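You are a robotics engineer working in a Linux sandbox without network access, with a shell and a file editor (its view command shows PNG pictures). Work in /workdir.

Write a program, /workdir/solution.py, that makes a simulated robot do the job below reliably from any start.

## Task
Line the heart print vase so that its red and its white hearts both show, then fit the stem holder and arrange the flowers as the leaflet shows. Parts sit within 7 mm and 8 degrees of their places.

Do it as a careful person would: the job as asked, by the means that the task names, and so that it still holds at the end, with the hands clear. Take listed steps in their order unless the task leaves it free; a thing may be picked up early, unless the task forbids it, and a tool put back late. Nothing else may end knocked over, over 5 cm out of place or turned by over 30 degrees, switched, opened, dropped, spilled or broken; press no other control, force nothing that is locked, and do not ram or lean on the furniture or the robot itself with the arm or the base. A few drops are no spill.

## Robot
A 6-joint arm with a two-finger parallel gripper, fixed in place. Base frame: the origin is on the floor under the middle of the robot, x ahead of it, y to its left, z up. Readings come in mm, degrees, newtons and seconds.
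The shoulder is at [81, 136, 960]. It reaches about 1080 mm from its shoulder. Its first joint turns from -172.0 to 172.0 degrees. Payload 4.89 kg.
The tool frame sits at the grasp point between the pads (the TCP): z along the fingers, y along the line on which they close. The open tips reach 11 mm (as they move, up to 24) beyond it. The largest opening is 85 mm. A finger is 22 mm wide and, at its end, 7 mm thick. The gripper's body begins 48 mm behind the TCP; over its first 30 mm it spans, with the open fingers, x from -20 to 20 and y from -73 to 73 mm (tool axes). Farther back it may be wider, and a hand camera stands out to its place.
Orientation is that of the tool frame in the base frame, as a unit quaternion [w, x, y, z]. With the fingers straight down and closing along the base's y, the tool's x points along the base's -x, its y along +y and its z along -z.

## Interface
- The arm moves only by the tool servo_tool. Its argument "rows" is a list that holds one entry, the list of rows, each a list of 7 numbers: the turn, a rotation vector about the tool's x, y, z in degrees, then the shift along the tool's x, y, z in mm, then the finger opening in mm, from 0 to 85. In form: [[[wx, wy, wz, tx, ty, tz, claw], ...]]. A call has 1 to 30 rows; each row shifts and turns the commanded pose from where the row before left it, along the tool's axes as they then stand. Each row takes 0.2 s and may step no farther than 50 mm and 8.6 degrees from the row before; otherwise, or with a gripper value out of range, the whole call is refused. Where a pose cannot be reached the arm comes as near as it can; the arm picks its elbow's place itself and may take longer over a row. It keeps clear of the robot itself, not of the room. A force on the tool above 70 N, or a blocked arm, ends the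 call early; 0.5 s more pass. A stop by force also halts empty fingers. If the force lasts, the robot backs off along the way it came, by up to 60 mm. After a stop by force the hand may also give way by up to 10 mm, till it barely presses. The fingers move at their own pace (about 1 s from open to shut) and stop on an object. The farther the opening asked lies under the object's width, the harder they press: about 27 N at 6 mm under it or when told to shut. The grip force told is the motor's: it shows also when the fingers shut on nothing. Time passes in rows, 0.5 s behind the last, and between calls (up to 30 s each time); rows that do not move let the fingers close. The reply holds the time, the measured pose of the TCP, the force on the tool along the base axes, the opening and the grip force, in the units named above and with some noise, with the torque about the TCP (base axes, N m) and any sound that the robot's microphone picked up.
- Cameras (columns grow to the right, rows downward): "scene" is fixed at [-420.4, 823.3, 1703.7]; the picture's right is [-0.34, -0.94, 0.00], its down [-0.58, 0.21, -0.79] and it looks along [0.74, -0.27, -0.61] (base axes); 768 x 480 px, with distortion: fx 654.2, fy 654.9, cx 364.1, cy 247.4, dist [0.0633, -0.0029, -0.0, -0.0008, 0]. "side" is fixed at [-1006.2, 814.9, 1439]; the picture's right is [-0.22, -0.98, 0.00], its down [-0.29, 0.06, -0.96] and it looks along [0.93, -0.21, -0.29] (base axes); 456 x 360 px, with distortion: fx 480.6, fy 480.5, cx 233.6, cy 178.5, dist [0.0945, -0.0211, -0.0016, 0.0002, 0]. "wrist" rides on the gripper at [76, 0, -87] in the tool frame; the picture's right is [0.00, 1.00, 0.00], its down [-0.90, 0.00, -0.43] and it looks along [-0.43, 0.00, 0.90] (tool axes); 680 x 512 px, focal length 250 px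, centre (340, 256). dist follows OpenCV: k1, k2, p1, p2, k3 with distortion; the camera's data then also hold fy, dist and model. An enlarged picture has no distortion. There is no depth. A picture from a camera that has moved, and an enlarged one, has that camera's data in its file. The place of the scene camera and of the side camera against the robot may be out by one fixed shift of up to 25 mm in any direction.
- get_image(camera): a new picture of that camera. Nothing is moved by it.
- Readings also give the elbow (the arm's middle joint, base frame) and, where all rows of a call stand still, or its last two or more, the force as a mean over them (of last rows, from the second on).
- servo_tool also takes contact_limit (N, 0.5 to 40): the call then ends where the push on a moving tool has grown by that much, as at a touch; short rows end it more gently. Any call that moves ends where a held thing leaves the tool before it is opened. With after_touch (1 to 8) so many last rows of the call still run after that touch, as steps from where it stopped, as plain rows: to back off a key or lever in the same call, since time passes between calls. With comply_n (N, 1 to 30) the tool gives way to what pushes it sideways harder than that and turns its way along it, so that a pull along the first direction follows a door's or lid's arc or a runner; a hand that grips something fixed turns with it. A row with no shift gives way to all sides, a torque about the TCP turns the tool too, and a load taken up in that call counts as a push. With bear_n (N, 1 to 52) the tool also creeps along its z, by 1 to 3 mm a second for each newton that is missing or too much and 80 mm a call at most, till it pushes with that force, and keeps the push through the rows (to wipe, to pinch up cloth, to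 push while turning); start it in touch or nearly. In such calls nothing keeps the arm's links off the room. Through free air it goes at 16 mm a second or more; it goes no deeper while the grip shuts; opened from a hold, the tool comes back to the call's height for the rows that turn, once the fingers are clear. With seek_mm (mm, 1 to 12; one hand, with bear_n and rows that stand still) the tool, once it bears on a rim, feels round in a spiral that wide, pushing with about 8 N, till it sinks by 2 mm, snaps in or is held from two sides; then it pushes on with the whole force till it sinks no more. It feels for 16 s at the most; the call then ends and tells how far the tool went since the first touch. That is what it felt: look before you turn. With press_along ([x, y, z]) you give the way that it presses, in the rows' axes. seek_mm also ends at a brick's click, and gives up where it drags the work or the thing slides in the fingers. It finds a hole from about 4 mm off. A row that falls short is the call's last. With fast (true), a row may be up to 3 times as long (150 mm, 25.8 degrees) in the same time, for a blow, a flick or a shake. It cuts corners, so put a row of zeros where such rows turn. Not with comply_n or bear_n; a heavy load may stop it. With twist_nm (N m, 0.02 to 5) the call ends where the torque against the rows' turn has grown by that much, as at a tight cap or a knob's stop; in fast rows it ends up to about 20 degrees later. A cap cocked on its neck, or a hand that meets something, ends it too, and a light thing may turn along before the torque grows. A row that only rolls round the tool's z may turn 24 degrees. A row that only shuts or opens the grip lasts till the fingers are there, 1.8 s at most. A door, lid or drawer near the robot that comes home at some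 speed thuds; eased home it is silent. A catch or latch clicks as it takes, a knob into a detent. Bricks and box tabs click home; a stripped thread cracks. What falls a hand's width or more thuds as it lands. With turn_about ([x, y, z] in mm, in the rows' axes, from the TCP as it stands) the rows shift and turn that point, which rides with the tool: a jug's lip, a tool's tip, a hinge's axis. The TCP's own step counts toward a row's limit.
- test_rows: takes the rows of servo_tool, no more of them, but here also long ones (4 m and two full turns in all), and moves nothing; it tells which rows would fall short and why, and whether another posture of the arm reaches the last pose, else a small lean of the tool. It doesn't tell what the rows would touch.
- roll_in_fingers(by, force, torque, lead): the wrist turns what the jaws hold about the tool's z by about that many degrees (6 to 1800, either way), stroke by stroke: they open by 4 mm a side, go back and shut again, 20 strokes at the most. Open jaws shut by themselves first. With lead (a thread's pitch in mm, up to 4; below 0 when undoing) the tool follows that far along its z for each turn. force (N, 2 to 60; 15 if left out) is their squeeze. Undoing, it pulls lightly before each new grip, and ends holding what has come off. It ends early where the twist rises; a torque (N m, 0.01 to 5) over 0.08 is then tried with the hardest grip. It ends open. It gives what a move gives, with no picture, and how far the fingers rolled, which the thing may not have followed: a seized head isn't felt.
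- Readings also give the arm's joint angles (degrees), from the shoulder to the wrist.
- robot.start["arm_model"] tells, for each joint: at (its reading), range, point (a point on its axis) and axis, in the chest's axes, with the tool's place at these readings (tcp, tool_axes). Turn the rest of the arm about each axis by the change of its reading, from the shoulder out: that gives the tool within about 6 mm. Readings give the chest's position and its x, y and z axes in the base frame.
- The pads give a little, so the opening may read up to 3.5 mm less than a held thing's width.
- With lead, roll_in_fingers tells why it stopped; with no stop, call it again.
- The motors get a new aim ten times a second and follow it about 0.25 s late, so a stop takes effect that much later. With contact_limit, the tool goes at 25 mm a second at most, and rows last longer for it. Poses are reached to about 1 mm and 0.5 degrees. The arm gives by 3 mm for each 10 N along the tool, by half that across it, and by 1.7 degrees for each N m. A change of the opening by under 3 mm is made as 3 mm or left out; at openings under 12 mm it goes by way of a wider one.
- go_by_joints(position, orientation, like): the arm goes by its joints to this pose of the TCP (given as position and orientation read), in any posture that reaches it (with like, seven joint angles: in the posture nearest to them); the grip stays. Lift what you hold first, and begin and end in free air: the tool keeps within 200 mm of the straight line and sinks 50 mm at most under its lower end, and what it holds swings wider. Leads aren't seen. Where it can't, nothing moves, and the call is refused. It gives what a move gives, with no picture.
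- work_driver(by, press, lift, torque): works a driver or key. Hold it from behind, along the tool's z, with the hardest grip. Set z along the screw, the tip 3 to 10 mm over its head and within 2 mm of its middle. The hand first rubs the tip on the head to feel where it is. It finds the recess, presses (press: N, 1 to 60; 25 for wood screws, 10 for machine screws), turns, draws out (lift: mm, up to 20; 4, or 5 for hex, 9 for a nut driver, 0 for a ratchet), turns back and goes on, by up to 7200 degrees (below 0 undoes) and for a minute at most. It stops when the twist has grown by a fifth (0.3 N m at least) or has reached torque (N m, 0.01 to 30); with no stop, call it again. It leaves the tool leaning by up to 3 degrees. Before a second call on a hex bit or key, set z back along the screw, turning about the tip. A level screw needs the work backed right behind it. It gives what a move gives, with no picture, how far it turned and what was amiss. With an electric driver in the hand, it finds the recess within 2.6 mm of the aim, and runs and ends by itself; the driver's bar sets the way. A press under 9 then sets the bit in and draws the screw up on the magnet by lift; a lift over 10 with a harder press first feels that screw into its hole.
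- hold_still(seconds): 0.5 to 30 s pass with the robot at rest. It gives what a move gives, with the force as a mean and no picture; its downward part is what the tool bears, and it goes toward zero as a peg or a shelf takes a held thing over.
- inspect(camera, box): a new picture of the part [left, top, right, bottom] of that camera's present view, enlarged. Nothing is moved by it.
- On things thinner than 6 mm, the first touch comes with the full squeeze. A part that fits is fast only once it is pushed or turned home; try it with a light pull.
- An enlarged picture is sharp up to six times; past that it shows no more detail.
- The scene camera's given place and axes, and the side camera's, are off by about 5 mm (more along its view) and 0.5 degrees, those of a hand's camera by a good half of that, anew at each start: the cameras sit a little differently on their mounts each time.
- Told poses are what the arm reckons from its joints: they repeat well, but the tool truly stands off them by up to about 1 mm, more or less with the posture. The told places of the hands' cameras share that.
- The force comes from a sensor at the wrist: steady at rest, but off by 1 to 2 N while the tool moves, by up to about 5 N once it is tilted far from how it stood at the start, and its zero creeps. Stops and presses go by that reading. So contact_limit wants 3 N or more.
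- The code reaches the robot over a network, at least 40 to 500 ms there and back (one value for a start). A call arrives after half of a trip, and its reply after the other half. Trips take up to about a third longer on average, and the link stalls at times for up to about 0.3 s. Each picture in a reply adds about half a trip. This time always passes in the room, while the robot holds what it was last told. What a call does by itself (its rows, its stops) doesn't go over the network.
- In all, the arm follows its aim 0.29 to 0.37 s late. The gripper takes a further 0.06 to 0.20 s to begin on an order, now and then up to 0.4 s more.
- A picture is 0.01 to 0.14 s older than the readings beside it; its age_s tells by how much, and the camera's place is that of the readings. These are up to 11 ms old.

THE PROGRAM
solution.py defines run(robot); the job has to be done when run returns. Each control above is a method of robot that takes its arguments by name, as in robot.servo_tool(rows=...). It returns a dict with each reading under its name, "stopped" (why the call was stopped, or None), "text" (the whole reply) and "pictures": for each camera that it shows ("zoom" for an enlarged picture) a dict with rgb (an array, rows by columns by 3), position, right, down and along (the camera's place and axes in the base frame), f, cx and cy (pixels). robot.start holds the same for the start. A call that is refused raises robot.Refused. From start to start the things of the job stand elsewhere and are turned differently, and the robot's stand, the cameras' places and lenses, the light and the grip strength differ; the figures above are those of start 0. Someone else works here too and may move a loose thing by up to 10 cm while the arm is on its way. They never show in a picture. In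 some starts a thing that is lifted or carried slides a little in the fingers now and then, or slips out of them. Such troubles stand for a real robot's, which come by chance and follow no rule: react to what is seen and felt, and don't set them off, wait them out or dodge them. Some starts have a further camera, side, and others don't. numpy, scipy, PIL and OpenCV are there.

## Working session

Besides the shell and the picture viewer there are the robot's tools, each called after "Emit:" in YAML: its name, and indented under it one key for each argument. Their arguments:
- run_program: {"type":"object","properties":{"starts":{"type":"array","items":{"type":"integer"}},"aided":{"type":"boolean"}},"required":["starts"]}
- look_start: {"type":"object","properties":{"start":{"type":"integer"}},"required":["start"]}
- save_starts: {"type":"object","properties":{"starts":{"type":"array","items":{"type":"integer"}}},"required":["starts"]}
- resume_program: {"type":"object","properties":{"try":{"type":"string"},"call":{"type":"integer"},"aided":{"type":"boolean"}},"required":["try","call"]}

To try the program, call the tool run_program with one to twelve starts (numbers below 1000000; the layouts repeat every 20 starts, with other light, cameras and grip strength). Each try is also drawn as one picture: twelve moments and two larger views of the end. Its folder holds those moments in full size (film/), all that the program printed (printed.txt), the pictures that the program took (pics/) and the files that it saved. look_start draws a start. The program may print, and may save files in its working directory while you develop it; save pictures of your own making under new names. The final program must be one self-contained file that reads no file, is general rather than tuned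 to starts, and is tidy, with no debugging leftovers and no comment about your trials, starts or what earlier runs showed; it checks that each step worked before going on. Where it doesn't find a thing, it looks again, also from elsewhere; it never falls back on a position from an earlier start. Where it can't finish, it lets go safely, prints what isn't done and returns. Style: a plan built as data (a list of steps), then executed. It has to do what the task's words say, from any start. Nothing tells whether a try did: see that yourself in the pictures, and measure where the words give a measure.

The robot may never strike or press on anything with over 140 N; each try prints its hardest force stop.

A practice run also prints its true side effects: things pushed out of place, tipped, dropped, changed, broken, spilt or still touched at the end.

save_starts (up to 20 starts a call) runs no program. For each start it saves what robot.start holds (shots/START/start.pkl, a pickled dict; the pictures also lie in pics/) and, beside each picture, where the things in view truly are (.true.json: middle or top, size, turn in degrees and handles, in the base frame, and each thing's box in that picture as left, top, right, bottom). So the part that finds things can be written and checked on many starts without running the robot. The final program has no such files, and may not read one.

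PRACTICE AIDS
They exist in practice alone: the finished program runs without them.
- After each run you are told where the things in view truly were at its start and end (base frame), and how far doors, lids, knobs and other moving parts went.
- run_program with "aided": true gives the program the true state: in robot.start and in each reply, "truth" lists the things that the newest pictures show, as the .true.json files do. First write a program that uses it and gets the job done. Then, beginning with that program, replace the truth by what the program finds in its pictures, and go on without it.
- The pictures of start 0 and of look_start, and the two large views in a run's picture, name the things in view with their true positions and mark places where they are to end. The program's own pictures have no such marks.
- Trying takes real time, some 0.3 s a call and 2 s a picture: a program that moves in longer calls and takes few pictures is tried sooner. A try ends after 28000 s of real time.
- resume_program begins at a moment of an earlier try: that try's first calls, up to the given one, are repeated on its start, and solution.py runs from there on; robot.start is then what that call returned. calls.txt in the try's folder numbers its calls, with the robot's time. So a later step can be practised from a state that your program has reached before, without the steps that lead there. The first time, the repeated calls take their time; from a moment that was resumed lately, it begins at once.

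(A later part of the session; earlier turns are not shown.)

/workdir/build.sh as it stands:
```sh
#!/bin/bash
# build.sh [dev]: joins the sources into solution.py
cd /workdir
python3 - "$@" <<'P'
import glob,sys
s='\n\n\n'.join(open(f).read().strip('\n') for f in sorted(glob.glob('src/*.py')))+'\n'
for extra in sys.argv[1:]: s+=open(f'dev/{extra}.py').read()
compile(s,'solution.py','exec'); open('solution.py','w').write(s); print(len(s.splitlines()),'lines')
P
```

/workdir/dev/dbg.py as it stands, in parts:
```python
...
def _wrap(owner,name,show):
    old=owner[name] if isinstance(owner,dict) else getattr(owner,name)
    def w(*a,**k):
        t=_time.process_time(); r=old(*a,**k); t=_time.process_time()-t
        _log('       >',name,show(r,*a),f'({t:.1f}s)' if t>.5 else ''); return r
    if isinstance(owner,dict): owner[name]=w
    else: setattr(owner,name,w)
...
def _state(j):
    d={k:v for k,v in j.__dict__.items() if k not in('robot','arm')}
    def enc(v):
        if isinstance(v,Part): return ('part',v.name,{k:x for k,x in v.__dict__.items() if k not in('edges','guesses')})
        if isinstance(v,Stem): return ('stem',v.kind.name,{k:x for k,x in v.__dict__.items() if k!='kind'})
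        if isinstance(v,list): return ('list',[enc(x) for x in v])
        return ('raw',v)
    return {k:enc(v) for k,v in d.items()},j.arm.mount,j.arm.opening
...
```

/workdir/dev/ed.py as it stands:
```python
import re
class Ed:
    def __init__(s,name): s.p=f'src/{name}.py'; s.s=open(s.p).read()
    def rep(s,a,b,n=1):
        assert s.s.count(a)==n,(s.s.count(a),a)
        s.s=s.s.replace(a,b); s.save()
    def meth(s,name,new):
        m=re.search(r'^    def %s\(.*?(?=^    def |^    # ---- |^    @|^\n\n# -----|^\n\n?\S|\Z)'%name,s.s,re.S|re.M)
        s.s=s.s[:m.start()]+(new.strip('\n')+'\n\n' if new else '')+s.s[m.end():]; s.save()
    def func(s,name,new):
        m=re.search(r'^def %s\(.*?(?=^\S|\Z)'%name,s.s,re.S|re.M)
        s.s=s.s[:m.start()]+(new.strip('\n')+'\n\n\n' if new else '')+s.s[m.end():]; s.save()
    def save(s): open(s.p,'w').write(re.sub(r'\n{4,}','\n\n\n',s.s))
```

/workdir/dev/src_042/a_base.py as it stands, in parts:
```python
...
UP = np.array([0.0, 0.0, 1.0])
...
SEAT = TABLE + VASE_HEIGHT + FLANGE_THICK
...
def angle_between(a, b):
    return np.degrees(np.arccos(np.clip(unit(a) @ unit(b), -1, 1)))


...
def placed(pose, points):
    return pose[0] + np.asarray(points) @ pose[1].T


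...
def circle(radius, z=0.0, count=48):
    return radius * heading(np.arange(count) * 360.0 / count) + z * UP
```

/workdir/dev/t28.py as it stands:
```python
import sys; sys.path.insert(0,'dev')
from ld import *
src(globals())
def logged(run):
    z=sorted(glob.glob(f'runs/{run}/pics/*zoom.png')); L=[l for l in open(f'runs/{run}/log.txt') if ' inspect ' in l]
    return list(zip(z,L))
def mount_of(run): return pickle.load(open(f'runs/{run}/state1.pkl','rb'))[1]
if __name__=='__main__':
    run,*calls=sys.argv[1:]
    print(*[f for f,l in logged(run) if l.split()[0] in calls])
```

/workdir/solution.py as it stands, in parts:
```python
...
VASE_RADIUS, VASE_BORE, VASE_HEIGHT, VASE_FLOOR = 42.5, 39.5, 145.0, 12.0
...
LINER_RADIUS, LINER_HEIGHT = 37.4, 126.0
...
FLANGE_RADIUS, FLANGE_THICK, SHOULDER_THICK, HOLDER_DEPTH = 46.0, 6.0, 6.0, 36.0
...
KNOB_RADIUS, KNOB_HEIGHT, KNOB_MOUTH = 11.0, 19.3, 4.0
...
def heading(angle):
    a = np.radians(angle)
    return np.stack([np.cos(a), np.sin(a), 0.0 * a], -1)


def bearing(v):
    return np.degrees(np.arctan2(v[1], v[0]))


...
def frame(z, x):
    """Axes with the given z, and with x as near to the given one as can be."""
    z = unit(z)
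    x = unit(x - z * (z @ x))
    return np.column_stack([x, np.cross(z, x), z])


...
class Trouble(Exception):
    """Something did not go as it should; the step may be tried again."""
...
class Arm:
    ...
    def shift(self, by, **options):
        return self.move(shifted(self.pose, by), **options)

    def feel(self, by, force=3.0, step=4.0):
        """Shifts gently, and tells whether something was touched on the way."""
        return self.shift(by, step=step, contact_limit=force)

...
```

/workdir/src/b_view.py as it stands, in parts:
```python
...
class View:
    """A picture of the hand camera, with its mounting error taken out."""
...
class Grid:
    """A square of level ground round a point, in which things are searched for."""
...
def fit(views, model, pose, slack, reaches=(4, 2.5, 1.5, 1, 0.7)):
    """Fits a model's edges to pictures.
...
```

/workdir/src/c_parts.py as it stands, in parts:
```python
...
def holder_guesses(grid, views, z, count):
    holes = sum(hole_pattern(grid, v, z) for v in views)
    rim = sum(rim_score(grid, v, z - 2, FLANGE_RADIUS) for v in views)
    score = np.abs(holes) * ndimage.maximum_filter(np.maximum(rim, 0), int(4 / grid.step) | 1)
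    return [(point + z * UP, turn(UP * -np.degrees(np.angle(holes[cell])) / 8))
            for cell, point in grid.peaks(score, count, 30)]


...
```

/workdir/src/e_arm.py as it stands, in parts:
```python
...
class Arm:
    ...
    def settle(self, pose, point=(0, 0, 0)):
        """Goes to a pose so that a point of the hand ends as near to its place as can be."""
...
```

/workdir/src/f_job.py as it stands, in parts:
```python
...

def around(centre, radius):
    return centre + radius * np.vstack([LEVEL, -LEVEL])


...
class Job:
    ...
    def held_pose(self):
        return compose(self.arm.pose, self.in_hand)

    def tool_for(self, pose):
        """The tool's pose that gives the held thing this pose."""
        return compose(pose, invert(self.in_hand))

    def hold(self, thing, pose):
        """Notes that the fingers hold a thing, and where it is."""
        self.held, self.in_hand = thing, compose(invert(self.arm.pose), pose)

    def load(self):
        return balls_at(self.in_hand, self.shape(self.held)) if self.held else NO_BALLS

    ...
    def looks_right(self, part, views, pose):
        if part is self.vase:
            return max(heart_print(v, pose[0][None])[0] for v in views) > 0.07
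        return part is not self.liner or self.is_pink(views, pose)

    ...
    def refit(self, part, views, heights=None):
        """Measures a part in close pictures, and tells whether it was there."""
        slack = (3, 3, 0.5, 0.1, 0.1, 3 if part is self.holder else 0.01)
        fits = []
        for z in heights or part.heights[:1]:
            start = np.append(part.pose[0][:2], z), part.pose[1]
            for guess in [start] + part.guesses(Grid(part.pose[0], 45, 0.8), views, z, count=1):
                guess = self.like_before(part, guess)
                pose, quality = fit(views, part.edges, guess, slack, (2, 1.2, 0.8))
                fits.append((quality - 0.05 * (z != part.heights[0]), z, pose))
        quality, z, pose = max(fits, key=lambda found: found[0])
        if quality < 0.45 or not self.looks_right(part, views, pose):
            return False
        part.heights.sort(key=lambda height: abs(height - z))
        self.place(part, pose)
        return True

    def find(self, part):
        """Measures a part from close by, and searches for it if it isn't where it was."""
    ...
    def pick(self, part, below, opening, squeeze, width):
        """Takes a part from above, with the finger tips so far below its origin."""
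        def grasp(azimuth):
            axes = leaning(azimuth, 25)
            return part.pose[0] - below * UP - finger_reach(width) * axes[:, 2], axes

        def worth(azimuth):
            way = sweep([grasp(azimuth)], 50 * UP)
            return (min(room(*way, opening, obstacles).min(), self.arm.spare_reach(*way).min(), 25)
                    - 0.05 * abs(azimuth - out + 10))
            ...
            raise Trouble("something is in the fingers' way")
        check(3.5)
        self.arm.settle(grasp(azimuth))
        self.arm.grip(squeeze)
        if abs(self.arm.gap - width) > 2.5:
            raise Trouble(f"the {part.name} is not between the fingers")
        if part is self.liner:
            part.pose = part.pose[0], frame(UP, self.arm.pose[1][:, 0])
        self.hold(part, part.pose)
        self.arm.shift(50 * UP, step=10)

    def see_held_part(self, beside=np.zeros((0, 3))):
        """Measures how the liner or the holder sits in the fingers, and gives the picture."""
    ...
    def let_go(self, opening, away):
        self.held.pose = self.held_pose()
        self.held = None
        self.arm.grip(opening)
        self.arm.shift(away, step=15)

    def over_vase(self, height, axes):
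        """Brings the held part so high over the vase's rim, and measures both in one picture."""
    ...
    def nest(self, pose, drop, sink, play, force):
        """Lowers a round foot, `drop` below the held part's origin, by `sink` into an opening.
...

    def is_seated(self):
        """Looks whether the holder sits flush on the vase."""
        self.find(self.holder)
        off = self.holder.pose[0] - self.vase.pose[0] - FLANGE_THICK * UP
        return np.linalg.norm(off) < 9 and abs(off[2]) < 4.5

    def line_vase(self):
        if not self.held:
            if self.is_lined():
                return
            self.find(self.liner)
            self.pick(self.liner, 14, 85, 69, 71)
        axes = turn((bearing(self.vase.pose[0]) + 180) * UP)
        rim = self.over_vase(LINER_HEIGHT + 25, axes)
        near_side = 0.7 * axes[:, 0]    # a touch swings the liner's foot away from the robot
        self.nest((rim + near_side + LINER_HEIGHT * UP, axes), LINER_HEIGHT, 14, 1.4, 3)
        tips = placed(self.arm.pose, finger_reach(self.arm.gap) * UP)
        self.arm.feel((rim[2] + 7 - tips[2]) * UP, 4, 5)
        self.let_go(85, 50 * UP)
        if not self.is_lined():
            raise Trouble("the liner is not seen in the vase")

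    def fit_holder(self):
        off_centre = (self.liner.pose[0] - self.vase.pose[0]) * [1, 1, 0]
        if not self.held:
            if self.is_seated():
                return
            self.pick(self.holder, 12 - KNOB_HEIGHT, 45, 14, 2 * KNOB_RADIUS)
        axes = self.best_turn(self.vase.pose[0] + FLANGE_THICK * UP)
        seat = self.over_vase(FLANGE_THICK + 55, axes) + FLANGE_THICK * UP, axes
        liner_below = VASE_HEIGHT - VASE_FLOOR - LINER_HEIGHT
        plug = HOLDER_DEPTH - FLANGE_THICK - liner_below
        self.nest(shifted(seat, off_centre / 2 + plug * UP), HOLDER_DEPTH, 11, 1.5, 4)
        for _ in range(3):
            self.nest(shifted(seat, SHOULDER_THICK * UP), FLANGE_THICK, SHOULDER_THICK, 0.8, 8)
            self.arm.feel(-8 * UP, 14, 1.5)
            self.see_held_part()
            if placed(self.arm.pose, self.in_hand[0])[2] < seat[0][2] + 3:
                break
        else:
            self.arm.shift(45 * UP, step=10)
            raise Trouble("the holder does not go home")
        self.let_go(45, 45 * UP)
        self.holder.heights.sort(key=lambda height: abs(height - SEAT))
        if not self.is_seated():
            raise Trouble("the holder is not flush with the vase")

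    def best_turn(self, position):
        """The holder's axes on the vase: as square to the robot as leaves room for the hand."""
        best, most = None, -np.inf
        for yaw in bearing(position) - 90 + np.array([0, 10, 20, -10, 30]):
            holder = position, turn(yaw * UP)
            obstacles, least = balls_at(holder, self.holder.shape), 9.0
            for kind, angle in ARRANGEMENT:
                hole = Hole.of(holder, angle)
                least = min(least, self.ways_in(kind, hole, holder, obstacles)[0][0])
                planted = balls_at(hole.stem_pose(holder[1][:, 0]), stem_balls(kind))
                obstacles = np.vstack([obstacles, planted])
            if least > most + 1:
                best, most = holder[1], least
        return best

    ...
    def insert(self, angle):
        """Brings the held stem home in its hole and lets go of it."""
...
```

View /workdir/v/a.png

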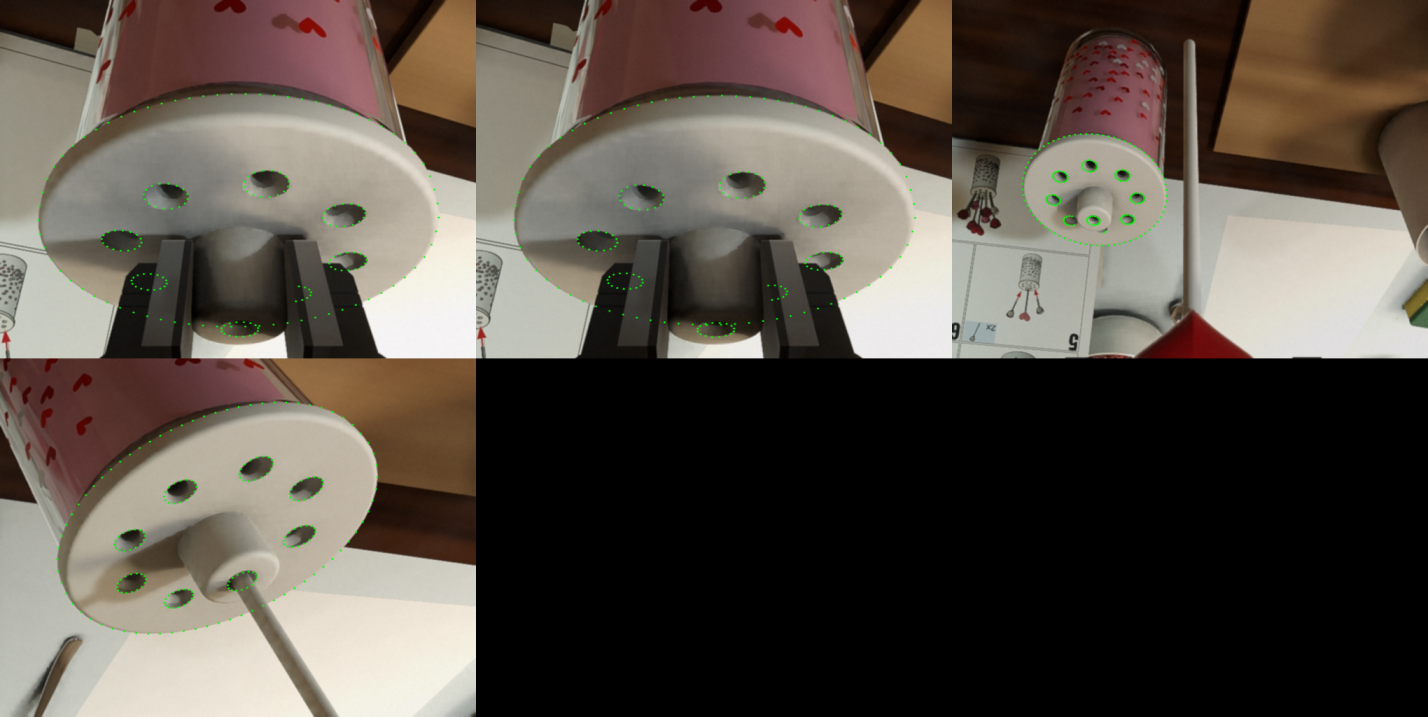

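```bash
cd /workdir && cat > dev/t46.py <<'E'
import sys,os,re; sys.path.insert(0,'dev')
from t28 import *
from multiprocessing import Pool
def one(run):
    try: mount=mount_of(run); H=pickle.load(open(f'runs/{run}/state3.pkl','rb'))[0]['holder'][2]['pose']
    except Exception: return []
    out=[]; L=logged(run)
    held=[x for x in L if 'see_held_part<fit_holder' in x[1]][-1:]
    seat=[x for x in L if 'look<view<find' in x[1] and held and int(x[1].split()[0])>int(held[0][1].split()[0])][:1]
    aims=[x for x in L if 'look<aim' in x[1]]
    for tag,xs in(('held',held),('seat',seat),('aim',aims)):
        for f,l in xs:
            v=View(load(f),mount)
            fits=[fit([v],holder_edges,g,(3,3,.5,.1,.1,3),(2,1.2,.8)) for g in [(np.append(H[0][:2],SEAT),H[1])]+holder_guesses(Grid(H[0],45,.8),[v],SEAT,1)]
            p,q=max(fits,key=lambda x:x[1])
            p2,q2=fit([v],holder_edges,p,np.full(6,3.),(4,3,2,1.2,.8))
            out.append((run,tag,l.split()[0],q,q2,placed(p2,circle(46))[:,2].max()-SEAT,angle_between(p2[1][:,2],UP)))
    return out
if __name__=='__main__':
    R=sum(Pool(2).map(one,sorted(os.path.basename(r) for r in glob.glob('runs/04[02]_*'))),[])
    for tag in('held','seat','aim'):
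        a=np.array([r[3:] for r in R if r[1]==tag]); print(tag,len(a))
        print('  level q low',np.sort(a[:,0])[:6],'\n  gain top',np.sort(a[:,1]-a[:,0])[-6:],'\n  top z',np.sort(a[:,2])[[0,1,-4,-3,-2,-1]],'\n  tilt',np.sort(a[:,3])[-6:])
    for r in R:
        if r[4]-r[3]>0.15 or r[6]>1.5: print(r[:3],np.round(r[3:],2))
E
time OMP_NUM_THREADS=1 python3 dev/t46.py
```

```text
held 23
  level q low [0.73 0.74 0.76 0.77 0.79 0.79] 
  gain top [0.01 0.01 0.01 0.01 0.02 0.02] 
  top z [-0.58 -0.48  0.62  0.67  0.69  1.14] 
  tilt [0.3  0.31 0.33 0.42 0.51 0.52]
seat 23
  level q low [0.85 0.86 0.89 0.91 0.92 0.93] 
  gain top [0. 0. 0. 0. 0. 0.] 
  top z [0.04 0.04 1.08 1.31 1.34 1.39] 
  tilt [0.28 0.28 0.35 0.35 0.39 0.39]
aim 247
  level q low [0.43 0.57 0.59 0.61 0.63 0.63] 
  gain top [0.04 0.04 0.04 0.06 0.06 0.06] 
  top z [-0.14 -0.13  3.69  3.77  4.39  4.89] 
  tilt [1.37 1.37 1.66 1.67 2.19 2.25]
('040_start78', 'aim', '91') [0.66 0.7  4.39 1.67]
('040_start78', 'aim', '246') [0.43 0.49 3.69 2.25]
('040_start80', 'aim', '81') [0.68 0.69 3.77 1.66]
('042_start87', 'aim', '84') [0.64 0.65 4.89 2.19]
real	0m22.917s
user	0m40.757s
sys	0m0.406s
```

```bash
cd /workdir && cp -r src dev/src_044 && cp solution.py dev/solution_044.py.txt && cat > /tmp/fix.py <<'E'
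import sys; sys.path.insert(0,'dev')
from ed import Ed
f=Ed('f_job')
f.rep("""        if quality < 0.45 or not self.looks_right(part, views, pose):
""","""        if part is self.holder and quality < 0.75:      # it may not be level
            cocked, better = fit(views, part.edges, pose, np.full(6, 3.0), (4, 3, 2, 1.2, 0.8))
            if better > quality + 0.15:
                pose, quality = cocked, better
        if quality < 0.45 or not self.looks_right(part, views, pose):
""")
f.rep("""def around(centre, radius):""",'''def is_flush(holder):
    """Whether the flange is as high all round as when it lies on the vase's rim."""
    return np.abs(placed(holder, circle(FLANGE_RADIUS))[:, 2] - SEAT).max() < 3


def around(centre, radius):''')
f.rep('''"""Takes a part from above, with the finger tips so far below its origin."""''','''"""Grips a part from above, with the finger tips so far below its origin."""''')
f.rep("""        self.hold(part, part.pose)
        self.arm.shift(50 * UP, step=10)
""","""        self.hold(part, part.pose)
""")
f.rep("""            self.pick(self.liner, 14, 85, 69, 71)
""","""            self.pick(self.liner, 14, 85, 69, 71)
            self.arm.shift(50 * UP, step=10)
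""")
f.meth('is_seated','''
    def is_on_vase(self):
        return np.linalg.norm(self.holder.pose[0] - self.vase.pose[0] - FLANGE_THICK * UP) < 12

    def is_seated(self):
        """Looks whether the holder sits flush on the vase."""
        self.find(self.holder)
        return self.is_on_vase() and is_flush(self.holder.pose)
''')
f.meth('fit_holder','''
    def fit_holder(self):
        if not self.held:
            if self.is_seated():
                return
            self.pick(self.holder, 12 - KNOB_HEIGHT, 45, 14, 2 * KNOB_RADIUS)
            if self.is_on_vase():
                self.press_home(self.vase.pose[0], frame(UP, self.holder.pose[1][:, 0]))
                return
            self.arm.shift(50 * UP, step=10)
        off_centre = (self.liner.pose[0] - self.vase.pose[0]) * [1, 1, 0]
        axes = self.best_turn(self.vase.pose[0] + FLANGE_THICK * UP)
        rim = self.over_vase(FLANGE_THICK + 55, axes)
        liner_top = rim + off_centre / 2 + (VASE_FLOOR + LINER_HEIGHT - VASE_HEIGHT) * UP
        self.nest((liner_top + HOLDER_DEPTH * UP, axes), HOLDER_DEPTH, 11, 1.5, 4)
        self.press_home(rim, axes)

    def press_home(self, rim, axes):
        """Eases the held holder's shoulder into the vase's mouth, presses it down and lets go."""
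        for _ in range(5):
            self.nest((rim + (FLANGE_THICK + SHOULDER_THICK) * UP, axes),
                      FLANGE_THICK, SHOULDER_THICK, 0.8, 8)
            self.arm.feel(-8 * UP, 14, 1.5)
            self.see_held_part()
            if is_flush(self.held_pose()):
                break
            lean = self.held_pose()[1][:, 2]
            if angle_between(lean, UP) > 1.5:       # its high side rests on the lip
                rim = rim + 0.8 * heading(bearing(lean))
            self.arm.shift(8 * UP)
            self.see_held_part()
        else:
            self.arm.shift(40 * UP, step=10)
            raise Trouble("the holder does not go home")
        self.let_go(45, 45 * UP)
        self.holder.heights.sort(key=lambda height: abs(height - SEAT))
        if not self.is_seated():
            raise Trouble("the holder is not flush with the vase")
''')
E
python3 /tmp/fix.py; diff dev/src_044/f_job.py src/f_job.py | grep -c '^[<>]'; sed -n '/^_run=run/,$p' dev/dbg.py; cat dev/x6.py | head -30; cat dev/summ.py
```

```text
50
_run=run
def run(robot):
    try: _run(_Robot(robot))
    except Exception: print(_tb.format_exc()[-1500:])

# slip experiment: opens the fingers at chosen moments and lets the program recover
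_rnd=np.random.default_rng(int(_time.time()))
_insert=Job.insert; _DONE=[]
def _drop(j):
    j.arm.opening,old=j.arm.gap+10,j.arm.opening; j.arm.grip(j.arm.opening); j.robot.hold_still(seconds=1); j.arm.opening=old
    raise Slipped('test slip')
def _xinsert(j,angle):
    stem=j.held; kind=stem.kind
    if stem in _DONE or _rnd.random()>0.55: return _insert(j,angle)
    _DONE.append(stem); mode=_rnd.choice(['block','hole','lie','lie','lie'] if kind is not HEART else ['block','hole']); print('TEST',mode,kind.name,angle); _log('TEST',mode)
    lean=angle_between(-j.in_hand[1][:,2],UP)
    if mode=='block':
        j.arm.settle(j.tool_for(shifted(stem.pose,45*UP)),j.in_hand[0]); j.arm.feel(-20*UP); _drop(j)
    hole=Hole.of(j.holder.pose,angle)
    if mode=='hole':
        _,az,lean=j.ways_in(kind,hole,j.holder.pose,j.obstacles(),[lean])[0]; j.aim(angle,az,lean)
        if j.arm.feel(-14*hole.axis,3,2): j.arm.shift(14*hole.axis); return _insert(j,angle)
        _drop(j)
    out=heading(bearing(j.vase.pose[0])); left=np.cross(UP,out); obs=np.vstack([j.obstacles(),balls_at(j.block,block_balls())])
    for _ in range(400):
        head=j.vase.pose[0]*[1,1,0]-_rnd.uniform(85,140)*out+_rnd.uniform(-60,50)*left; yaw=_rnd.uniform(0,360)
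        axes=frame(heading(yaw)+.2*UP,heading(yaw+90)); tip=head+(TABLE+6)*UP-kind.length*axes[:,2]*[1,1,0]
        tool=leaning(yaw,lean,axes[:,2]); pose=tip-tool@j.in_hand[0],tool; way=sweep([pose],70*UP)
        if room(*way,2*kind.head+10,obs,j.load()).min()>10 and j.arm.spare_reach(*way).min()>10 and lowest(*way,40).min()>TABLE+4 and (tip-j.vase.pose[0])@left<60:
            j.travel(shifted(pose,70*UP)); j.arm.feel(-70*UP); _log('LAID',tip,yaw); _drop(j)
    return _insert(j,angle)
Job.insert=_xinsert
import sys,glob,re,pickle,os,numpy as np
np.set_printoptions(precision=1,suppress=True)
V=lambda s:np.array(re.split('[ ,]+',s.strip()),float)
for d in sorted(glob.glob(f'runs/{sys.argv[1]}*')):
    if not os.path.exists(d+'/log.txt'): continue
    L=open(d+'/log.txt').read().split('\n'); out=[]; n=0; looks=0
    for i,l in enumerate(L):
        if l.startswith('=== step'): out.append('|'+l.split()[2]); looks=0
        elif 'feel<nest' in l: n+=1
        elif '> nest' in l: v=V(re.search(r'\[(.*?)\]',l).group(1)); out.append(f'n{n}({v[0]:.1f},{v[1]:.1f})'); n=0
        elif '> lip_centre' in l: out.append('lip'+l.split()[-1] if not l.endswith('s) ') else 'lip'+l.split()[-2])
        elif '> push_in' in l: out.append('d'+l.split()[3].split('.')[0])
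        elif '> tip_seen' in l:
            e=np.linalg.norm(V(re.search(r'\[(.*?)\]',l).group(1))); k=max(j for j in range(i) if 'seen=' in L[j]); free='see_tip' in L[k-1]; s=float(L[k].split('seen=')[1][:4])
            if e>2.5 or s<.8: out.append(f"{'F' if free else 'H'}{e:.0f}{'?' if s<.8 else ''}")
        elif '> find_block' in l: out.append('B')
        elif 'look<overview' in l: out.append('o')
        elif 'grip<grip_stem<sq' in l: out.append('REGRIP')
        elif l.startswith('!!!'): out.append(l)
        elif 'thud' in l: out.append('THUD')
        elif 'left the tool' in l and 'grip<pick' not in l: out.append('LEFT')
    print(d[5:],' '.join(out))
    if os.path.exists(d+'/truths.pkl'):
        T=pickle.load(open(d+'/truths.pkl','rb')); last={}; G=[int(l.split()[0]) for l in L if 'grip<pick' in l] or [999]
        for c,t in T:
            for x in t:
                if (x['name']=='pink card liner' and c<G[0]) or (x['name']=='stem holder' and c<G[-1]) or x['name'] in('heart print vase','red card liner','white card liner') or 'block' in x['name'] or 'board' in x['name']:
                    p=np.array(x['centre']); 
                    if x['name'] in last and np.linalg.norm(p-last[x['name']])>4: print('    moved',c,x['name'],p-last[x['name']])
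                    last[x['name']]=p
```

```bash
cd /workdir && cat > dev/x7.py <<'E'

# cocking experiment: natural fit first; then the holder is taken again and released cocked, twice
_rnd=np.random.default_rng(int(_time.time()))
def _tilt(p): return f'top {placed(p,circle(46))[:,2].max()-SEAT:.1f} tilt {angle_between(p[1][:,2],UP):.1f}'
_wrap(_G,'is_flush',lambda r,p:f'{r} {_tilt(p)}')
def _cock(j):
    j.pick(j.holder,12-KNOB_HEIGHT,45,14,2*KNOB_RADIUS)
    d=heading(_rnd.uniform(0,360)); axes=frame(UP-0.07*d,j.holder.pose[1][:,0])
    j.arm.shift(11*UP); j.see_held_part()
    j.arm.settle(j.tool_for((j.holder.pose[0]*[1,1,0]+(SEAT+11)*UP+0.6*d,axes)),j.in_hand[0])
    j.arm.feel(-12*UP,6,1.5); j.let_go(45,45*UP); j.find(j.holder); print('TEST released',_tilt(j.holder.pose))
def _again(j):
    Job.fit_holder(j); print('   then',_tilt(j.holder.pose))
PLAN=PLAN[:3]+[('cock',_cock,()),('again',_again,())]*3
E
./build.sh dbg x7
```

```text
1859 lines
```

Emit:
run_program:
  starts: [19174,94,87,78]

```text
start 19174: the program ran to its end; ended at 0 s after 1 calls; force stops 0; side effects: none; picture: runs/045_start19174/film.png
truly, at the start (base frame, mm): heart print vase middle [498.0, 699.0, 833.0], turned 32.0 degrees; pink card liner middle [396.0, 812.0, 831.0], turned -45.0 degrees; stem holder middle [321.0, 737.0, 796.0], turned -45.0 degrees; heart pick middle [708.0, 536.0, 864.0], turned -50.0 degrees; red rose middle [659.0, 594.0, 847.0], turned -50.0 degrees; white rosebud middle [564.0, 514.0, 831.0], turned -50.0 degrees; red rose middle [755.0, 478.0, 847.0], turned -50.0 degrees; pink rosebud middle [611.0, 457.0, 831.0], turned -50.0 degrees; red rose middle [612.0, 555.0, 848.0], turned -50.0 degrees; white rosebud middle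 [659.0, 400.0, 831.0], turned -50.0 degrees; red rose middle [706.0, 438.0, 848.0], turned -50.0 degrees; pink rosebud middle [658.0, 496.0, 831.0], turned -50.0 degrees
truly, at the end (base frame, mm): heart print vase middle [498.0, 699.0, 833.0], turned 32.0 degrees; pink card liner middle [396.0, 812.0, 831.0], turned -45.0 degrees; stem holder middle [321.0, 737.0, 796.0], turned -45.0 degrees; heart pick middle [708.0, 536.0, 864.0], turned -50.0 degrees; red rose middle [659.0, 594.0, 847.0], turned -50.0 degrees; white rosebud middle [564.0, 514.0, 831.0], turned -50.0 degrees; red rose middle [755.0, 478.0, 847.0], turned -50.0 degrees; pink rosebud middle [611.0, 457.0, 831.0], turned -50.0 degrees; red rose middle [612.0, 555.0, 848.0], turned -50.0 degrees; white rosebud middle [659.0, 400.0, 831.0], turned -50.0 degrees; red rose middle [706.0, 438.0, 848.0], turned -50.0 degrees; pink rosebud middle [658.0, 496.0, 831.0], turned -50.0 degrees
Traceback (most recent call last):
  File "solution.py", line 1844, in run
    try: _run(_Robot(robot))
         ~~~~^^^^^^^^^^^^^^^
  File "solution.py", line 1757, in run
    if not carry_out(job, *step):
           ~~~~~~~~~^^^^^^^^^^^^
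  File "solution.py", line 1745, in carry_out
    action(job, *arguments)
    ~~~~~~^^^^^^^^^^^^^^^^^
  File "solution.py", line 1836, in w
    if j.held is None: _pk.dump(_state(j),open(f'state{i}.pkl','wb'))
                       ~~~~~~~~^^^^^^^^^^^^^^^^^^^^^^^^^^^^^^^^^^^^^^
_pickle.PicklingError: Can't pickle <class '<run_path>.Trouble'>: import of module '<run_path>' failed

start 94: the program ran to its end; ended at 0 s after 1 calls; force stops 0; side effects: none; picture: runs/045_start94/film.png
truly, at the start (base frame, mm): heart print vase middle [498.0, 699.0, 833.0], turned 32.0 degrees; pink card liner middle [396.0, 812.0, 831.0], turned -45.0 degrees; stem holder middle [322.0, 736.0, 796.0], turned -45.0 degrees; heart pick middle [709.0, 535.0, 864.0], turned -50.0 degrees; red rose middle [659.0, 594.0, 847.0], turned -50.0 degrees; white rosebud middle [564.0, 514.0, 831.0], turned -51.0 degrees; red rose middle [755.0, 478.0, 847.0], turned -50.0 degrees; pink rosebud middle [611.0, 457.0, 831.0], turned -50.0 degrees; red rose middle [612.0, 555.0, 848.0], turned -51.0 degrees; white rosebud middle [659.0, 400.0, 831.0], turned -50.0 degrees; red rose middle [706.0, 438.0, 848.0], turned -51.0 degrees; pink rosebud middle [658.0, 496.0, 831.0], turned -51.0 degrees
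truly, at the end (base frame, mm): heart print vase middle [498.0, 699.0, 833.0], turned 32.0 degrees; pink card liner middle [396.0, 812.0, 831.0], turned -45.0 degrees; stem holder middle [322.0, 736.0, 796.0], turned -45.0 degrees; heart pick middle [709.0, 535.0, 864.0], turned -50.0 degrees; red rose middle [659.0, 594.0, 847.0], turned -50.0 degrees; white rosebud middle [564.0, 514.0, 831.0], turned -51.0 degrees; red rose middle [755.0, 478.0, 847.0], turned -50.0 degrees; pink rosebud middle [611.0, 457.0, 831.0], turned -50.0 degrees; red rose middle [612.0, 555.0, 848.0], turned -51.0 degrees; white rosebud middle [659.0, 400.0, 831.0], turned -50.0 degrees; red rose middle [706.0, 438.0, 848.0], turned -51.0 degrees; pink rosebud middle [658.0, 496.0, 831.0], turned -51.0 degrees
Traceback (most recent call last):
  File "solution.py", line 1844, in run
    try: _run(_Robot(robot))
         ~~~~^^^^^^^^^^^^^^^
  File "solution.py", line 1757, in run
    if not carry_out(job, *step):
           ~~~~~~~~~^^^^^^^^^^^^
  File "solution.py", line 1745, in carry_out
    action(job, *arguments)
    ~~~~~~^^^^^^^^^^^^^^^^^
  File "solution.py", line 1836, in w
    if j.held is None: _pk.dump(_state(j),open(f'state{i}.pkl','wb'))
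                       ~~~~~~~~^^^^^^^^^^^^^^^^^^^^^^^^^^^^^^^^^^^^^^
_pickle.PicklingError: Can't pickle <class '<run_path>.Trouble'>: import of module '<run_path>' failed

start 87: the program ran to its end; ended at 0 s after 1 calls; force stops 0; side effects: none; picture: runs/045_start87/film.png
truly, at the start (base frame, mm): heart print vase middle [528.0, 686.0, 833.0], turned 50.0 degrees; pink card liner middle [400.0, 814.0, 831.0], turned -48.0 degrees; stem holder middle [322.0, 743.0, 796.0], turned -48.0 degrees; heart pick middle [694.0, 522.0, 864.0], turned -57.0 degrees; red rose middle [652.0, 585.0, 847.0], turned -57.0 degrees; white rosebud middle [548.0, 516.0, 831.0], turned -57.0 degrees; red rose middle [734.0, 460.0, 847.0], turned -57.0 degrees; pink rosebud middle [589.0, 455.0, 831.0], turned -57.0 degrees; red rose middle [601.0, 552.0, 848.0], turned -57.0 degrees; white rosebud middle [629.0, 392.0, 831.0], turned -57.0 degrees; red rose middle [681.0, 425.0, 848.0], turned -57.0 degrees; pink rosebud middle [640.0, 488.0, 831.0], turned -57.0 degrees
truly, at the end (base frame, mm): heart print vase middle [528.0, 686.0, 833.0], turned 50.0 degrees; pink card liner middle [400.0, 814.0, 831.0], turned -48.0 degrees; stem holder middle [322.0, 743.0, 796.0], turned -48.0 degrees; heart pick middle [694.0, 522.0, 864.0], turned -57.0 degrees; red rose middle [652.0, 585.0, 847.0], turned -57.0 degrees; white rosebud middle [548.0, 516.0, 831.0], turned -57.0 degrees; red rose middle [734.0, 460.0, 847.0], turned -57.0 degrees; pink rosebud middle [589.0, 455.0, 831.0], turned -57.0 degrees; red rose middle [601.0, 552.0, 848.0], turned -57.0 degrees; white rosebud middle [629.0, 392.0, 831.0], turned -57.0 degrees; red rose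 middle [681.0, 425.0, 848.0], turned -57.0 degrees; pink rosebud middle [640.0, 488.0, 831.0], turned -57.0 degrees
Traceback (most recent call last):
  File "solution.py", line 1844, in run
    try: _run(_Robot(robot))
         ~~~~^^^^^^^^^^^^^^^
  File "solution.py", line 1757, in run
    if not carry_out(job, *step):
           ~~~~~~~~~^^^^^^^^^^^^
  File "solution.py", line 1745, in carry_out
    action(job, *arguments)
    ~~~~~~^^^^^^^^^^^^^^^^^
  File "solution.py", line 1836, in w
    if j.held is None: _pk.dump(_state(j),open(f'state{i}.pkl','wb'))
                       ~~~~~~~~^^^^^^^^^^^^^^^^^^^^^^^^^^^^^^^^^^^^^^
_pickle.PicklingError: Can't pickle <class '<run_path>.Trouble'>: import of module '<run_path>' failed

start 78: the program ran to its end; ended at 0 s after 1 calls; force stops 0; side effects: none; picture: runs/045_start78/film.png
truly, at the start (base frame, mm): heart print vase middle [520.0, 639.0, 833.0], turned 44.0 degrees; pink card liner middle [402.0, 822.0, 831.0], turned -41.0 degrees; stem holder middle [333.0, 742.0, 796.0], turned -41.0 degrees; heart pick middle [693.0, 559.0, 864.0], turned -45.0 degrees; red rose middle [638.0, 611.0, 847.0], turned -45.0 degrees; white rosebud middle [552.0, 522.0, 831.0], turned -45.0 degrees; red rose middle [745.0, 506.0, 847.0], turned -44.0 degrees; pink rosebud middle [604.0, 471.0, 831.0], turned -45.0 degrees; red rose middle [595.0, 568.0, 848.0], turned -45.0 degrees; white rosebud middle [658.0, 419.0, 831.0], turned -45.0 degrees; red rose middle [700.0, 461.0, 848.0], turned -45.0 degrees; pink rosebud middle [647.0, 514.0, 831.0], turned -45.0 degrees
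truly, at the end (base frame, mm): heart print vase middle [520.0, 639.0, 833.0], turned 44.0 degrees; pink card liner middle [402.0, 822.0, 831.0], turned -41.0 degrees; stem holder middle [333.0, 742.0, 796.0], turned -41.0 degrees; heart pick middle [693.0, 559.0, 864.0], turned -45.0 degrees; red rose middle [638.0, 611.0, 847.0], turned -45.0 degrees; white rosebud middle [552.0, 522.0, 831.0], turned -45.0 degrees; red rose middle [745.0, 506.0, 847.0], turned -44.0 degrees; pink rosebud middle [604.0, 471.0, 831.0], turned -45.0 degrees; red rose middle [595.0, 568.0, 848.0], turned -45.0 degrees; white rosebud middle [658.0, 419.0, 831.0], turned -45.0 degrees; red rose middle [700.0, 461.0, 848.0], turned -45.0 degrees; pink rosebud middle [647.0, 514.0, 831.0], turned -45.0 degrees
Traceback (most recent call last):
  File "solution.py", line 1844, in run
    try: _run(_Robot(robot))
         ~~~~^^^^^^^^^^^^^^^
  File "solution.py", line 1757, in run
    if not carry_out(job, *step):
           ~~~~~~~~~^^^^^^^^^^^^
  File "solution.py", line 1745, in carry_out
    action(job, *arguments)
    ~~~~~~^^^^^^^^^^^^^^^^^
  File "solution.py", line 1836, in w
    if j.held is None: _pk.dump(_state(j),open(f'state{i}.pkl','wb'))
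                       ~~~~~~~~^^^^^^^^^^^^^^^^^^^^^^^^^^^^^^^^^^^^^^
_pickle.PicklingError: Can't pickle <class '<run_path>.Trouble'>: import of module '<run_path>' failed
```

```bash
cd /workdir && sed -i "s/if k not in('robot','arm')/if k not in('robot','arm','faults')/" dev/dbg.py && sed -i 's/j\.robot\./j.arm.robot./g' dev/x[56].py && ./build.sh dbg x7
```

```text
1859 lines
```

Emit:
run_program:
  starts: [19174,94,87]

```text
start 19174: the program ran to its end; ended at 207 s after 142 calls; force stops 0; side effects: none; picture: runs/046_start19174/film.png
truly, at the start (base frame, mm): heart print vase middle [498.0, 699.0, 833.0], turned 32.0 degrees; pink card liner middle [396.0, 812.0, 831.0], turned -45.0 degrees; stem holder middle [321.0, 737.0, 796.0], turned -45.0 degrees; heart pick middle [708.0, 536.0, 864.0], turned -50.0 degrees; red rose middle [659.0, 594.0, 847.0], turned -50.0 degrees; white rosebud middle [564.0, 514.0, 831.0], turned -50.0 degrees; red rose middle [755.0, 478.0, 847.0], turned -50.0 degrees; pink rosebud middle [611.0, 457.0, 831.0], turned -50.0 degrees; red rose middle [612.0, 555.0, 848.0], turned -50.0 degrees; white rosebud middle [659.0, 400.0, 831.0], turned -50.0 degrees; red rose middle [706.0, 438.0, 848.0], turned -50.0 degrees; pink rosebud middle [658.0, 496.0, 831.0], turned -50.0 degrees
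truly, at the end (base frame, mm): heart print vase middle [498.0, 699.0, 833.0], turned 32.0 degrees; pink card liner middle [498.0, 699.0, 836.0], turned -48.0 degrees; stem holder middle [498.0, 698.0, 903.0], turned -34.0 degrees; heart pick middle [708.0, 536.0, 864.0], turned -50.0 degrees; red rose middle [659.0, 594.0, 847.0], turned -50.0 degrees; white rosebud middle [564.0, 514.0, 831.0], turned -50.0 degrees; red rose middle [755.0, 478.0, 847.0], turned -50.0 degrees; pink rosebud middle [611.0, 457.0, 831.0], turned -50.0 degrees; red rose middle [612.0, 555.0, 848.0], turned -50.0 degrees; white rosebud middle [659.0, 400.0, 831.0], turned -50.0 degrees; red rose middle [706.0, 438.0, 848.0], turned -50.0 degrees; pink rosebud middle [658.0, 496.0, 831.0], turned -50.0 degrees; red card liner middle [232.0, 823.0, 831.0], turned -45.0 degrees; liner board middle [314.0, 817.0, 764.0], turned -45.0 degrees; stem block middle [659.0, 496.0, 780.0], turned -50.0 degrees; white card liner middle [308.0, 899.0, 831.0], turned -45.0 degrees
TEST released top 6.1 tilt 4.0
   then top 0.3 tilt 0.1
TEST released top 0.2 tilt 0.1
   then top 0.1 tilt 0.2
TEST released top 0.2 tilt 0.1
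   then top 0.3 tilt 0.1
All done.

start 94: the program ran to its end; ended at 271 s after 178 calls; force stops 0; side effects: none; picture: runs/046_start94/film.png
truly, at the start (base frame, mm): heart print vase middle [498.0, 699.0, 833.0], turned 32.0 degrees; pink card liner middle [396.0, 812.0, 831.0], turned -45.0 degrees; stem holder middle [322.0, 736.0, 796.0], turned -45.0 degrees; heart pick middle [709.0, 535.0, 864.0], turned -50.0 degrees; red rose middle [659.0, 594.0, 847.0], turned -50.0 degrees; white rosebud middle [564.0, 514.0, 831.0], turned -51.0 degrees; red rose middle [755.0, 478.0, 847.0], turned -50.0 degrees; pink rosebud middle [611.0, 457.0, 831.0], turned -50.0 degrees; red rose middle [612.0, 555.0, 848.0], turned -51.0 degrees; white rosebud middle [659.0, 400.0, 831.0], turned -50.0 degrees; red rose middle [706.0, 438.0, 848.0], turned -51.0 degrees; pink rosebud middle [658.0, 496.0, 831.0], turned -51.0 degrees
truly, at the end (base frame, mm): heart print vase middle [498.0, 699.0, 833.0], turned 32.0 degrees; pink card liner middle [498.0, 700.0, 836.0], turned -47.0 degrees; stem holder middle [499.0, 700.0, 903.0], turned -35.0 degrees; heart pick middle [709.0, 535.0, 864.0], turned -50.0 degrees; red rose middle [659.0, 594.0, 847.0], turned -50.0 degrees; white rosebud middle [564.0, 514.0, 831.0], turned -51.0 degrees; red rose middle [755.0, 478.0, 847.0], turned -50.0 degrees; pink rosebud middle [611.0, 457.0, 831.0], turned -50.0 degrees; red rose middle [612.0, 555.0, 848.0], turned -51.0 degrees; white rosebud middle [659.0, 400.0, 831.0], turned -50.0 degrees; red rose middle [706.0, 438.0, 848.0], turned -51.0 degrees; pink rosebud middle [658.0, 496.0, 831.0], turned -51.0 degrees; red card liner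 middle [232.0, 823.0, 831.0], turned -45.0 degrees; liner board middle [314.0, 817.0, 764.0], turned -45.0 degrees; white card liner middle [308.0, 899.0, 831.0], turned -45.0 degrees; stem block middle [659.0, 496.0, 780.0], turned -50.0 degrees
TEST released top 0.7 tilt 0.1
   then top 0.6 tilt 0.1
TEST released top 6.1 tilt 4.2
   then top 0.7 tilt 0.1
TEST released top 7.0 tilt 4.1
   then top 1.2 tilt 0.2
All done.

start 87: the program ran to its end; ended at 222 s after 148 calls; force stops 0; side effects: none; picture: runs/046_start87/film.png
truly, at the start (base frame, mm): heart print vase middle [528.0, 686.0, 833.0], turned 50.0 degrees; pink card liner middle [400.0, 814.0, 831.0], turned -48.0 degrees; stem holder middle [322.0, 743.0, 796.0], turned -48.0 degrees; heart pick middle [694.0, 522.0, 864.0], turned -57.0 degrees; red rose middle [652.0, 585.0, 847.0], turned -57.0 degrees; white rosebud middle [548.0, 516.0, 831.0], turned -57.0 degrees; red rose middle [734.0, 460.0, 847.0], turned -57.0 degrees; pink rosebud middle [589.0, 455.0, 831.0], turned -57.0 degrees; red rose middle [601.0, 552.0, 848.0], turned -57.0 degrees; white rosebud middle [629.0, 392.0, 831.0], turned -57.0 degrees; red rose middle [681.0, 425.0, 848.0], turned -57.0 degrees; pink rosebud middle [640.0, 488.0, 831.0], turned -57.0 degrees
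truly, at the end (base frame, mm): heart print vase middle [528.0, 686.0, 833.0], turned 50.0 degrees; pink card liner middle [529.0, 686.0, 836.0], turned -49.0 degrees; stem holder middle [529.0, 686.0, 906.0], turned -37.0 degrees; heart pick middle [694.0, 522.0, 864.0], turned -57.0 degrees; red rose middle [652.0, 585.0, 847.0], turned -57.0 degrees; white rosebud middle [548.0, 516.0, 831.0], turned -57.0 degrees; red rose middle [734.0, 460.0, 847.0], turned -57.0 degrees; pink rosebud middle [589.0, 455.0, 831.0], turned -57.0 degrees; red rose middle [601.0, 552.0, 848.0], turned -57.0 degrees; white rosebud middle [629.0, 392.0, 831.0], turned -57.0 degrees; red rose middle [681.0, 425.0, 848.0], turned -57.0 degrees; pink rosebud middle [640.0, 488.0, 831.0], turned -57.0 degrees; leaflet middle [754.0, 709.0, 893.0], turned -45.0 degrees; stem block middle [641.0, 488.0, 780.0], turned -57.0 degrees; liner board middle [319.0, 824.0, 764.0], turned -48.0 degrees; white card liner middle [317.0, 906.0, 831.0], turned -48.0 degrees
TEST released top 5.0 tilt 4.0
Trying to again: the stem holder is not where it was.
Trying to again: the stem holder is not where it was.
Trying to again: the stem holder is not where it was.
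Trying to again: the stem holder is not where it was.
Trying to again: the stem holder is not where it was.
Trying to again: the stem holder is not where it was.
Not done: again; cock; again; cock; again
```

```bash
cd /workdir && awk '/=== step 4/{c++} c==2' runs/046_start87/log.txt | cut -c1-150 | head -24; echo; for r in 19174 94 87; do grep -h 'is_flush\|=== step [2-9]\|> nest' runs/046_start$r/log.txt | sed 's/ *> //; s/=== step \([0-9]\).*/|\1/; s/is_flush //; s/nest in at//' | tr '\n' ';' | cut -c1-900; echo; done
```

```text
 [  1.1   0.2 -14.9] ;|2; [  0.1  -0.8 -12.4] ; [ 0.5  0.5 -6.3] (0.9s);True top 0.1 tilt 0.8 ;True top 0.2 tilt 0.6 ;False top 5.7 tilt 3.9 ; [-0.   0.  -5.1] ;True top 1.4 tilt 1.5 ;True top 0.3 tilt 0.1 ;True top 0.1 tilt 0.2 ;True top 0.3 tilt 0.1 ;

 [  0.4   0.2 -15.5] ;|2; [ -0.   -0.2 -12.6] ; [-0.   0.2 -5.1] (0.6s);True top 0.6 tilt 0.1 ;True top 0.9 tilt 0.1 ;True top 0.6 tilt 0.1 ;False top 6.0 tilt 4.1 ; [-0.1  0.6 -5.2] ;True top 0.5 tilt 0.1 ;True top 0.7 tilt 0.1 ;False top 6.8 tilt 3.9 ; [-0.1  0.8 -4.2] ;True top 1.0 tilt 0.3 ;True top 1.2 tilt 0.2 ;

 [ -0.3   0.3 -15.8] ;|2; [ -0.1  -0.5 -13.2] ; [ 0.1  0.4 -5.7] ;True top 0.8 tilt 0.3 ;True top 0.8 tilt 0.3 ;False top 5.2 tilt 3.9 ;False top 5.7 tilt 3.8 ;False top 6.6 tilt 3.6 ;False top 5.9 tilt 3.6 ;False top 6.4 tilt 3.6 ;False top 6.3 tilt 3.6 ;
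```

```bash
cd /workdir && grep -n -A22 'is_flush False top 5.2' runs/046_start87/log.txt | cut -c1-160; grep -c . runs/046_start87/log.txt; grep -B7 '^!!!' runs/046_start87/log.txt | cut -c1-150 | tail -18
```

```text
246:       > is_flush False top 5.2 tilt 3.9 
247-       > is_seated False [1.2 0.1 8.1] (0.6s)
248-       > route [521. 680. 987.] 
249- 90  134.2 travel<pick<fit_holder             3 [522.2 679.5 987.2] F [-0.5  0.7 -0.1] g 44.9 0.1  
250- 91        look<check<pick                    inspect [254, 147, 422, 273]
251-       > fit holder_edges [528.9 686.6 913.9] d[-0.   0.3  2.9] turn[-0.3  0.   0. ] q=0.92 
252-       > fit holder_edges [529.  687.  911.4] d[0.3 0.9 0.4] turn[0.  0.  0.5] q=0.48 
253- 92  135.8 settle<pick<fit_holder             1 [521.2 679.8 988.3] F [-0.8 -0.4 -0.1] g 44.9 0.1  
254- 93  138.7 feel<pick<fit_holder               10 [521.2 679.9 943.2] F [-1.   0.8  0.4] g 44.9 0.0  
255- 94        look<check<pick                    inspect [238, 187, 435, 335]
256-       > fit holder_edges [529.1 686.7 911.6] d[0.2 0.  0.6] turn[ 0.  -0.1  0.4] q=0.31 
257-       > fit holder_edges [528.4 688.4 911.1] d[-0.3 -0.4  0.1] turn[ 0.   0.1 -1.6] q=0.38 
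258-       > fit holder_edges [526.2 686.2 913.4] d[-2.2 -2.2  2.3] turn[-1.3  2.4  1.1] q=0.52 
259- 95  140.8 grip<recover                       3 [521.2 679.9 943.2] F [-1.2  0.9  0.2] g 44.9 0.0  
260- 96  142.6 grip<recover                       3 [521.2 679.9 943.2] F [-1.   0.8  0.5] g 64.7 0.1  
261- 97  145.3 feel<recover                       9 [520.9 679.8 982.8] F [-1.6  0.3 -0.2] g 64.7 0.2  
262-       > route [ 488.  634. 1069.] 
263- 98  146.8 travel<view<find                   3 [ 488.1  634.  1069.3] F [-1.4  0.5 -0.8] g 84.6 0.1  
264- 99        look<view<find                     inspect [279, 180, 410, 278]
265-       > fit holder_edges [528.6 686.2 913.7] d[-0.2 -0.4  2.7] turn[-0.1 -0.  -0.1] q=0.89 
266-       > fit holder_edges [528.5 686.2 912.9] d[-1.  -1.   1.9] turn[ 0.  -0.2 -0.1] q=0.60 
267-       > fit holder_edges [528.9 687.2 916.4] d[ 0.   0.6 -0.6] turn[ 0.   0.  -2.1] q=0.36 
268-       > fit holder_edges [527.  684.5 916.6] d[ 0.7  0.5 -0.4] turn[ 0.  -0.2  0.4] q=0.59 
404
```

```bash
cd /workdir && cat > /tmp/fix.py <<'E'
import sys; sys.path.insert(0,'dev')
from ed import Ed
f=Ed('f_job')
f.rep("""            cocked, better = fit(views, part.edges, pose, np.full(6, 3.0), (4, 3, 2, 1.2, 0.8))
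""","""            cocked, better = max((fit(views, part.edges, start, np.full(6, 3.0), (4, 3, 2, 1.2, 0.8))
                                  for start in (part.pose, pose)), key=lambda found: found[1])
""".replace("fit(views, part.edges, start, np.full(6, 3.0), (4, 3, 2, 1.2, 0.8))","fit(views, part.edges, start, np.full(6, 3), (4, 3, 2, 1.2, 0.8))"))
E
python3 /tmp/fix.py; cat > /tmp/t47.py <<'E'
import sys; sys.path.insert(0,'dev')
from t28 import *
run='046_start87'; m=mount_of(run); P=np.array([528.9,686.6,913.9]),None
for f,l in logged(run):
    n=int(l.split()[0])
    if n<88: continue
    v=View(load(f),m)
    if P[1] is None:
        P=max((fit([v],holder_edges,g,np.full(6,3),(4,3,2,1.2,.8)) for z in(911,914,917) for g in holder_guesses(Grid(P[0],45,.8),[v],z,1)),key=lambda x:x[1])[0]
    p,q=fit([v],holder_edges,P,np.full(6,3),(4,3,2,1.2,.8)); print(n,l.split()[1][:16],p[0].round(1),round(angle_between(p[1][:,2],UP),1),round(q,2),end=' | ')
E
python3 /tmp/t47.py; ./build.sh dbg x7; awk 'length>100' src/*.py
```

```text
89 look<view<find [528.3 685.5 914.5] 3.6 0.92 | 91 look<check<pick [528.6 686.3 914.4] 3.5 0.92 | 94 look<check<pick [528.5 686.5 914.3] 3.6 0.81 | 99 look<view<find [528.2 685.7 914.6] 3.7 0.88 | 101 look<check<pick [528.3 686.2 914.5] 3.5 0.9 | 106 look<check<pick [528.9 686.8 914.3] 3.6 0.82 | 111 look<view<find [528.3 685.5 914.7] 3.6 0.92 | 113 look<check<pick [528.7 686.3 914.5] 3.5 0.91 | 116 look<check<pick [528.8 686.4 914.3] 3.6 0.84 | 121 look<view<find [528.4 685.6 914.3] 3.6 0.92 | 123 look<check<pick [528.7 686.6 914.3] 3.5 0.91 | 125 look<check<pick [528.9 686.7 914.4] 3.6 0.87 | 130 look<view<find [528.3 685.7 914.5] 3.6 0.9 | 132 look<check<pick [528.5 686.7 914.7] 3.5 0.91 | 135 look<check<pick [528.7 686.5 914.4] 3.6 0.86 |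 140 look<view<find [528.4 685.4 914.4] 3.6 0.92 | 142 look<check<pick [528.6 686.5 914.3] 3.5 0.9 | 145 look<check<pick [528.9 686.6 914.3] 3.6 0.84 | 1860 lines
```

```bash
cd /workdir && cat >> dev/x7.py <<'E'
_home=Job.press_home
Job.press_home=lambda j,rim,axes:_home(j,rim+1.1*heading(_rnd.uniform(0,360)),axes)
E
./build.sh dbg x7
```

```text
1862 lines
```

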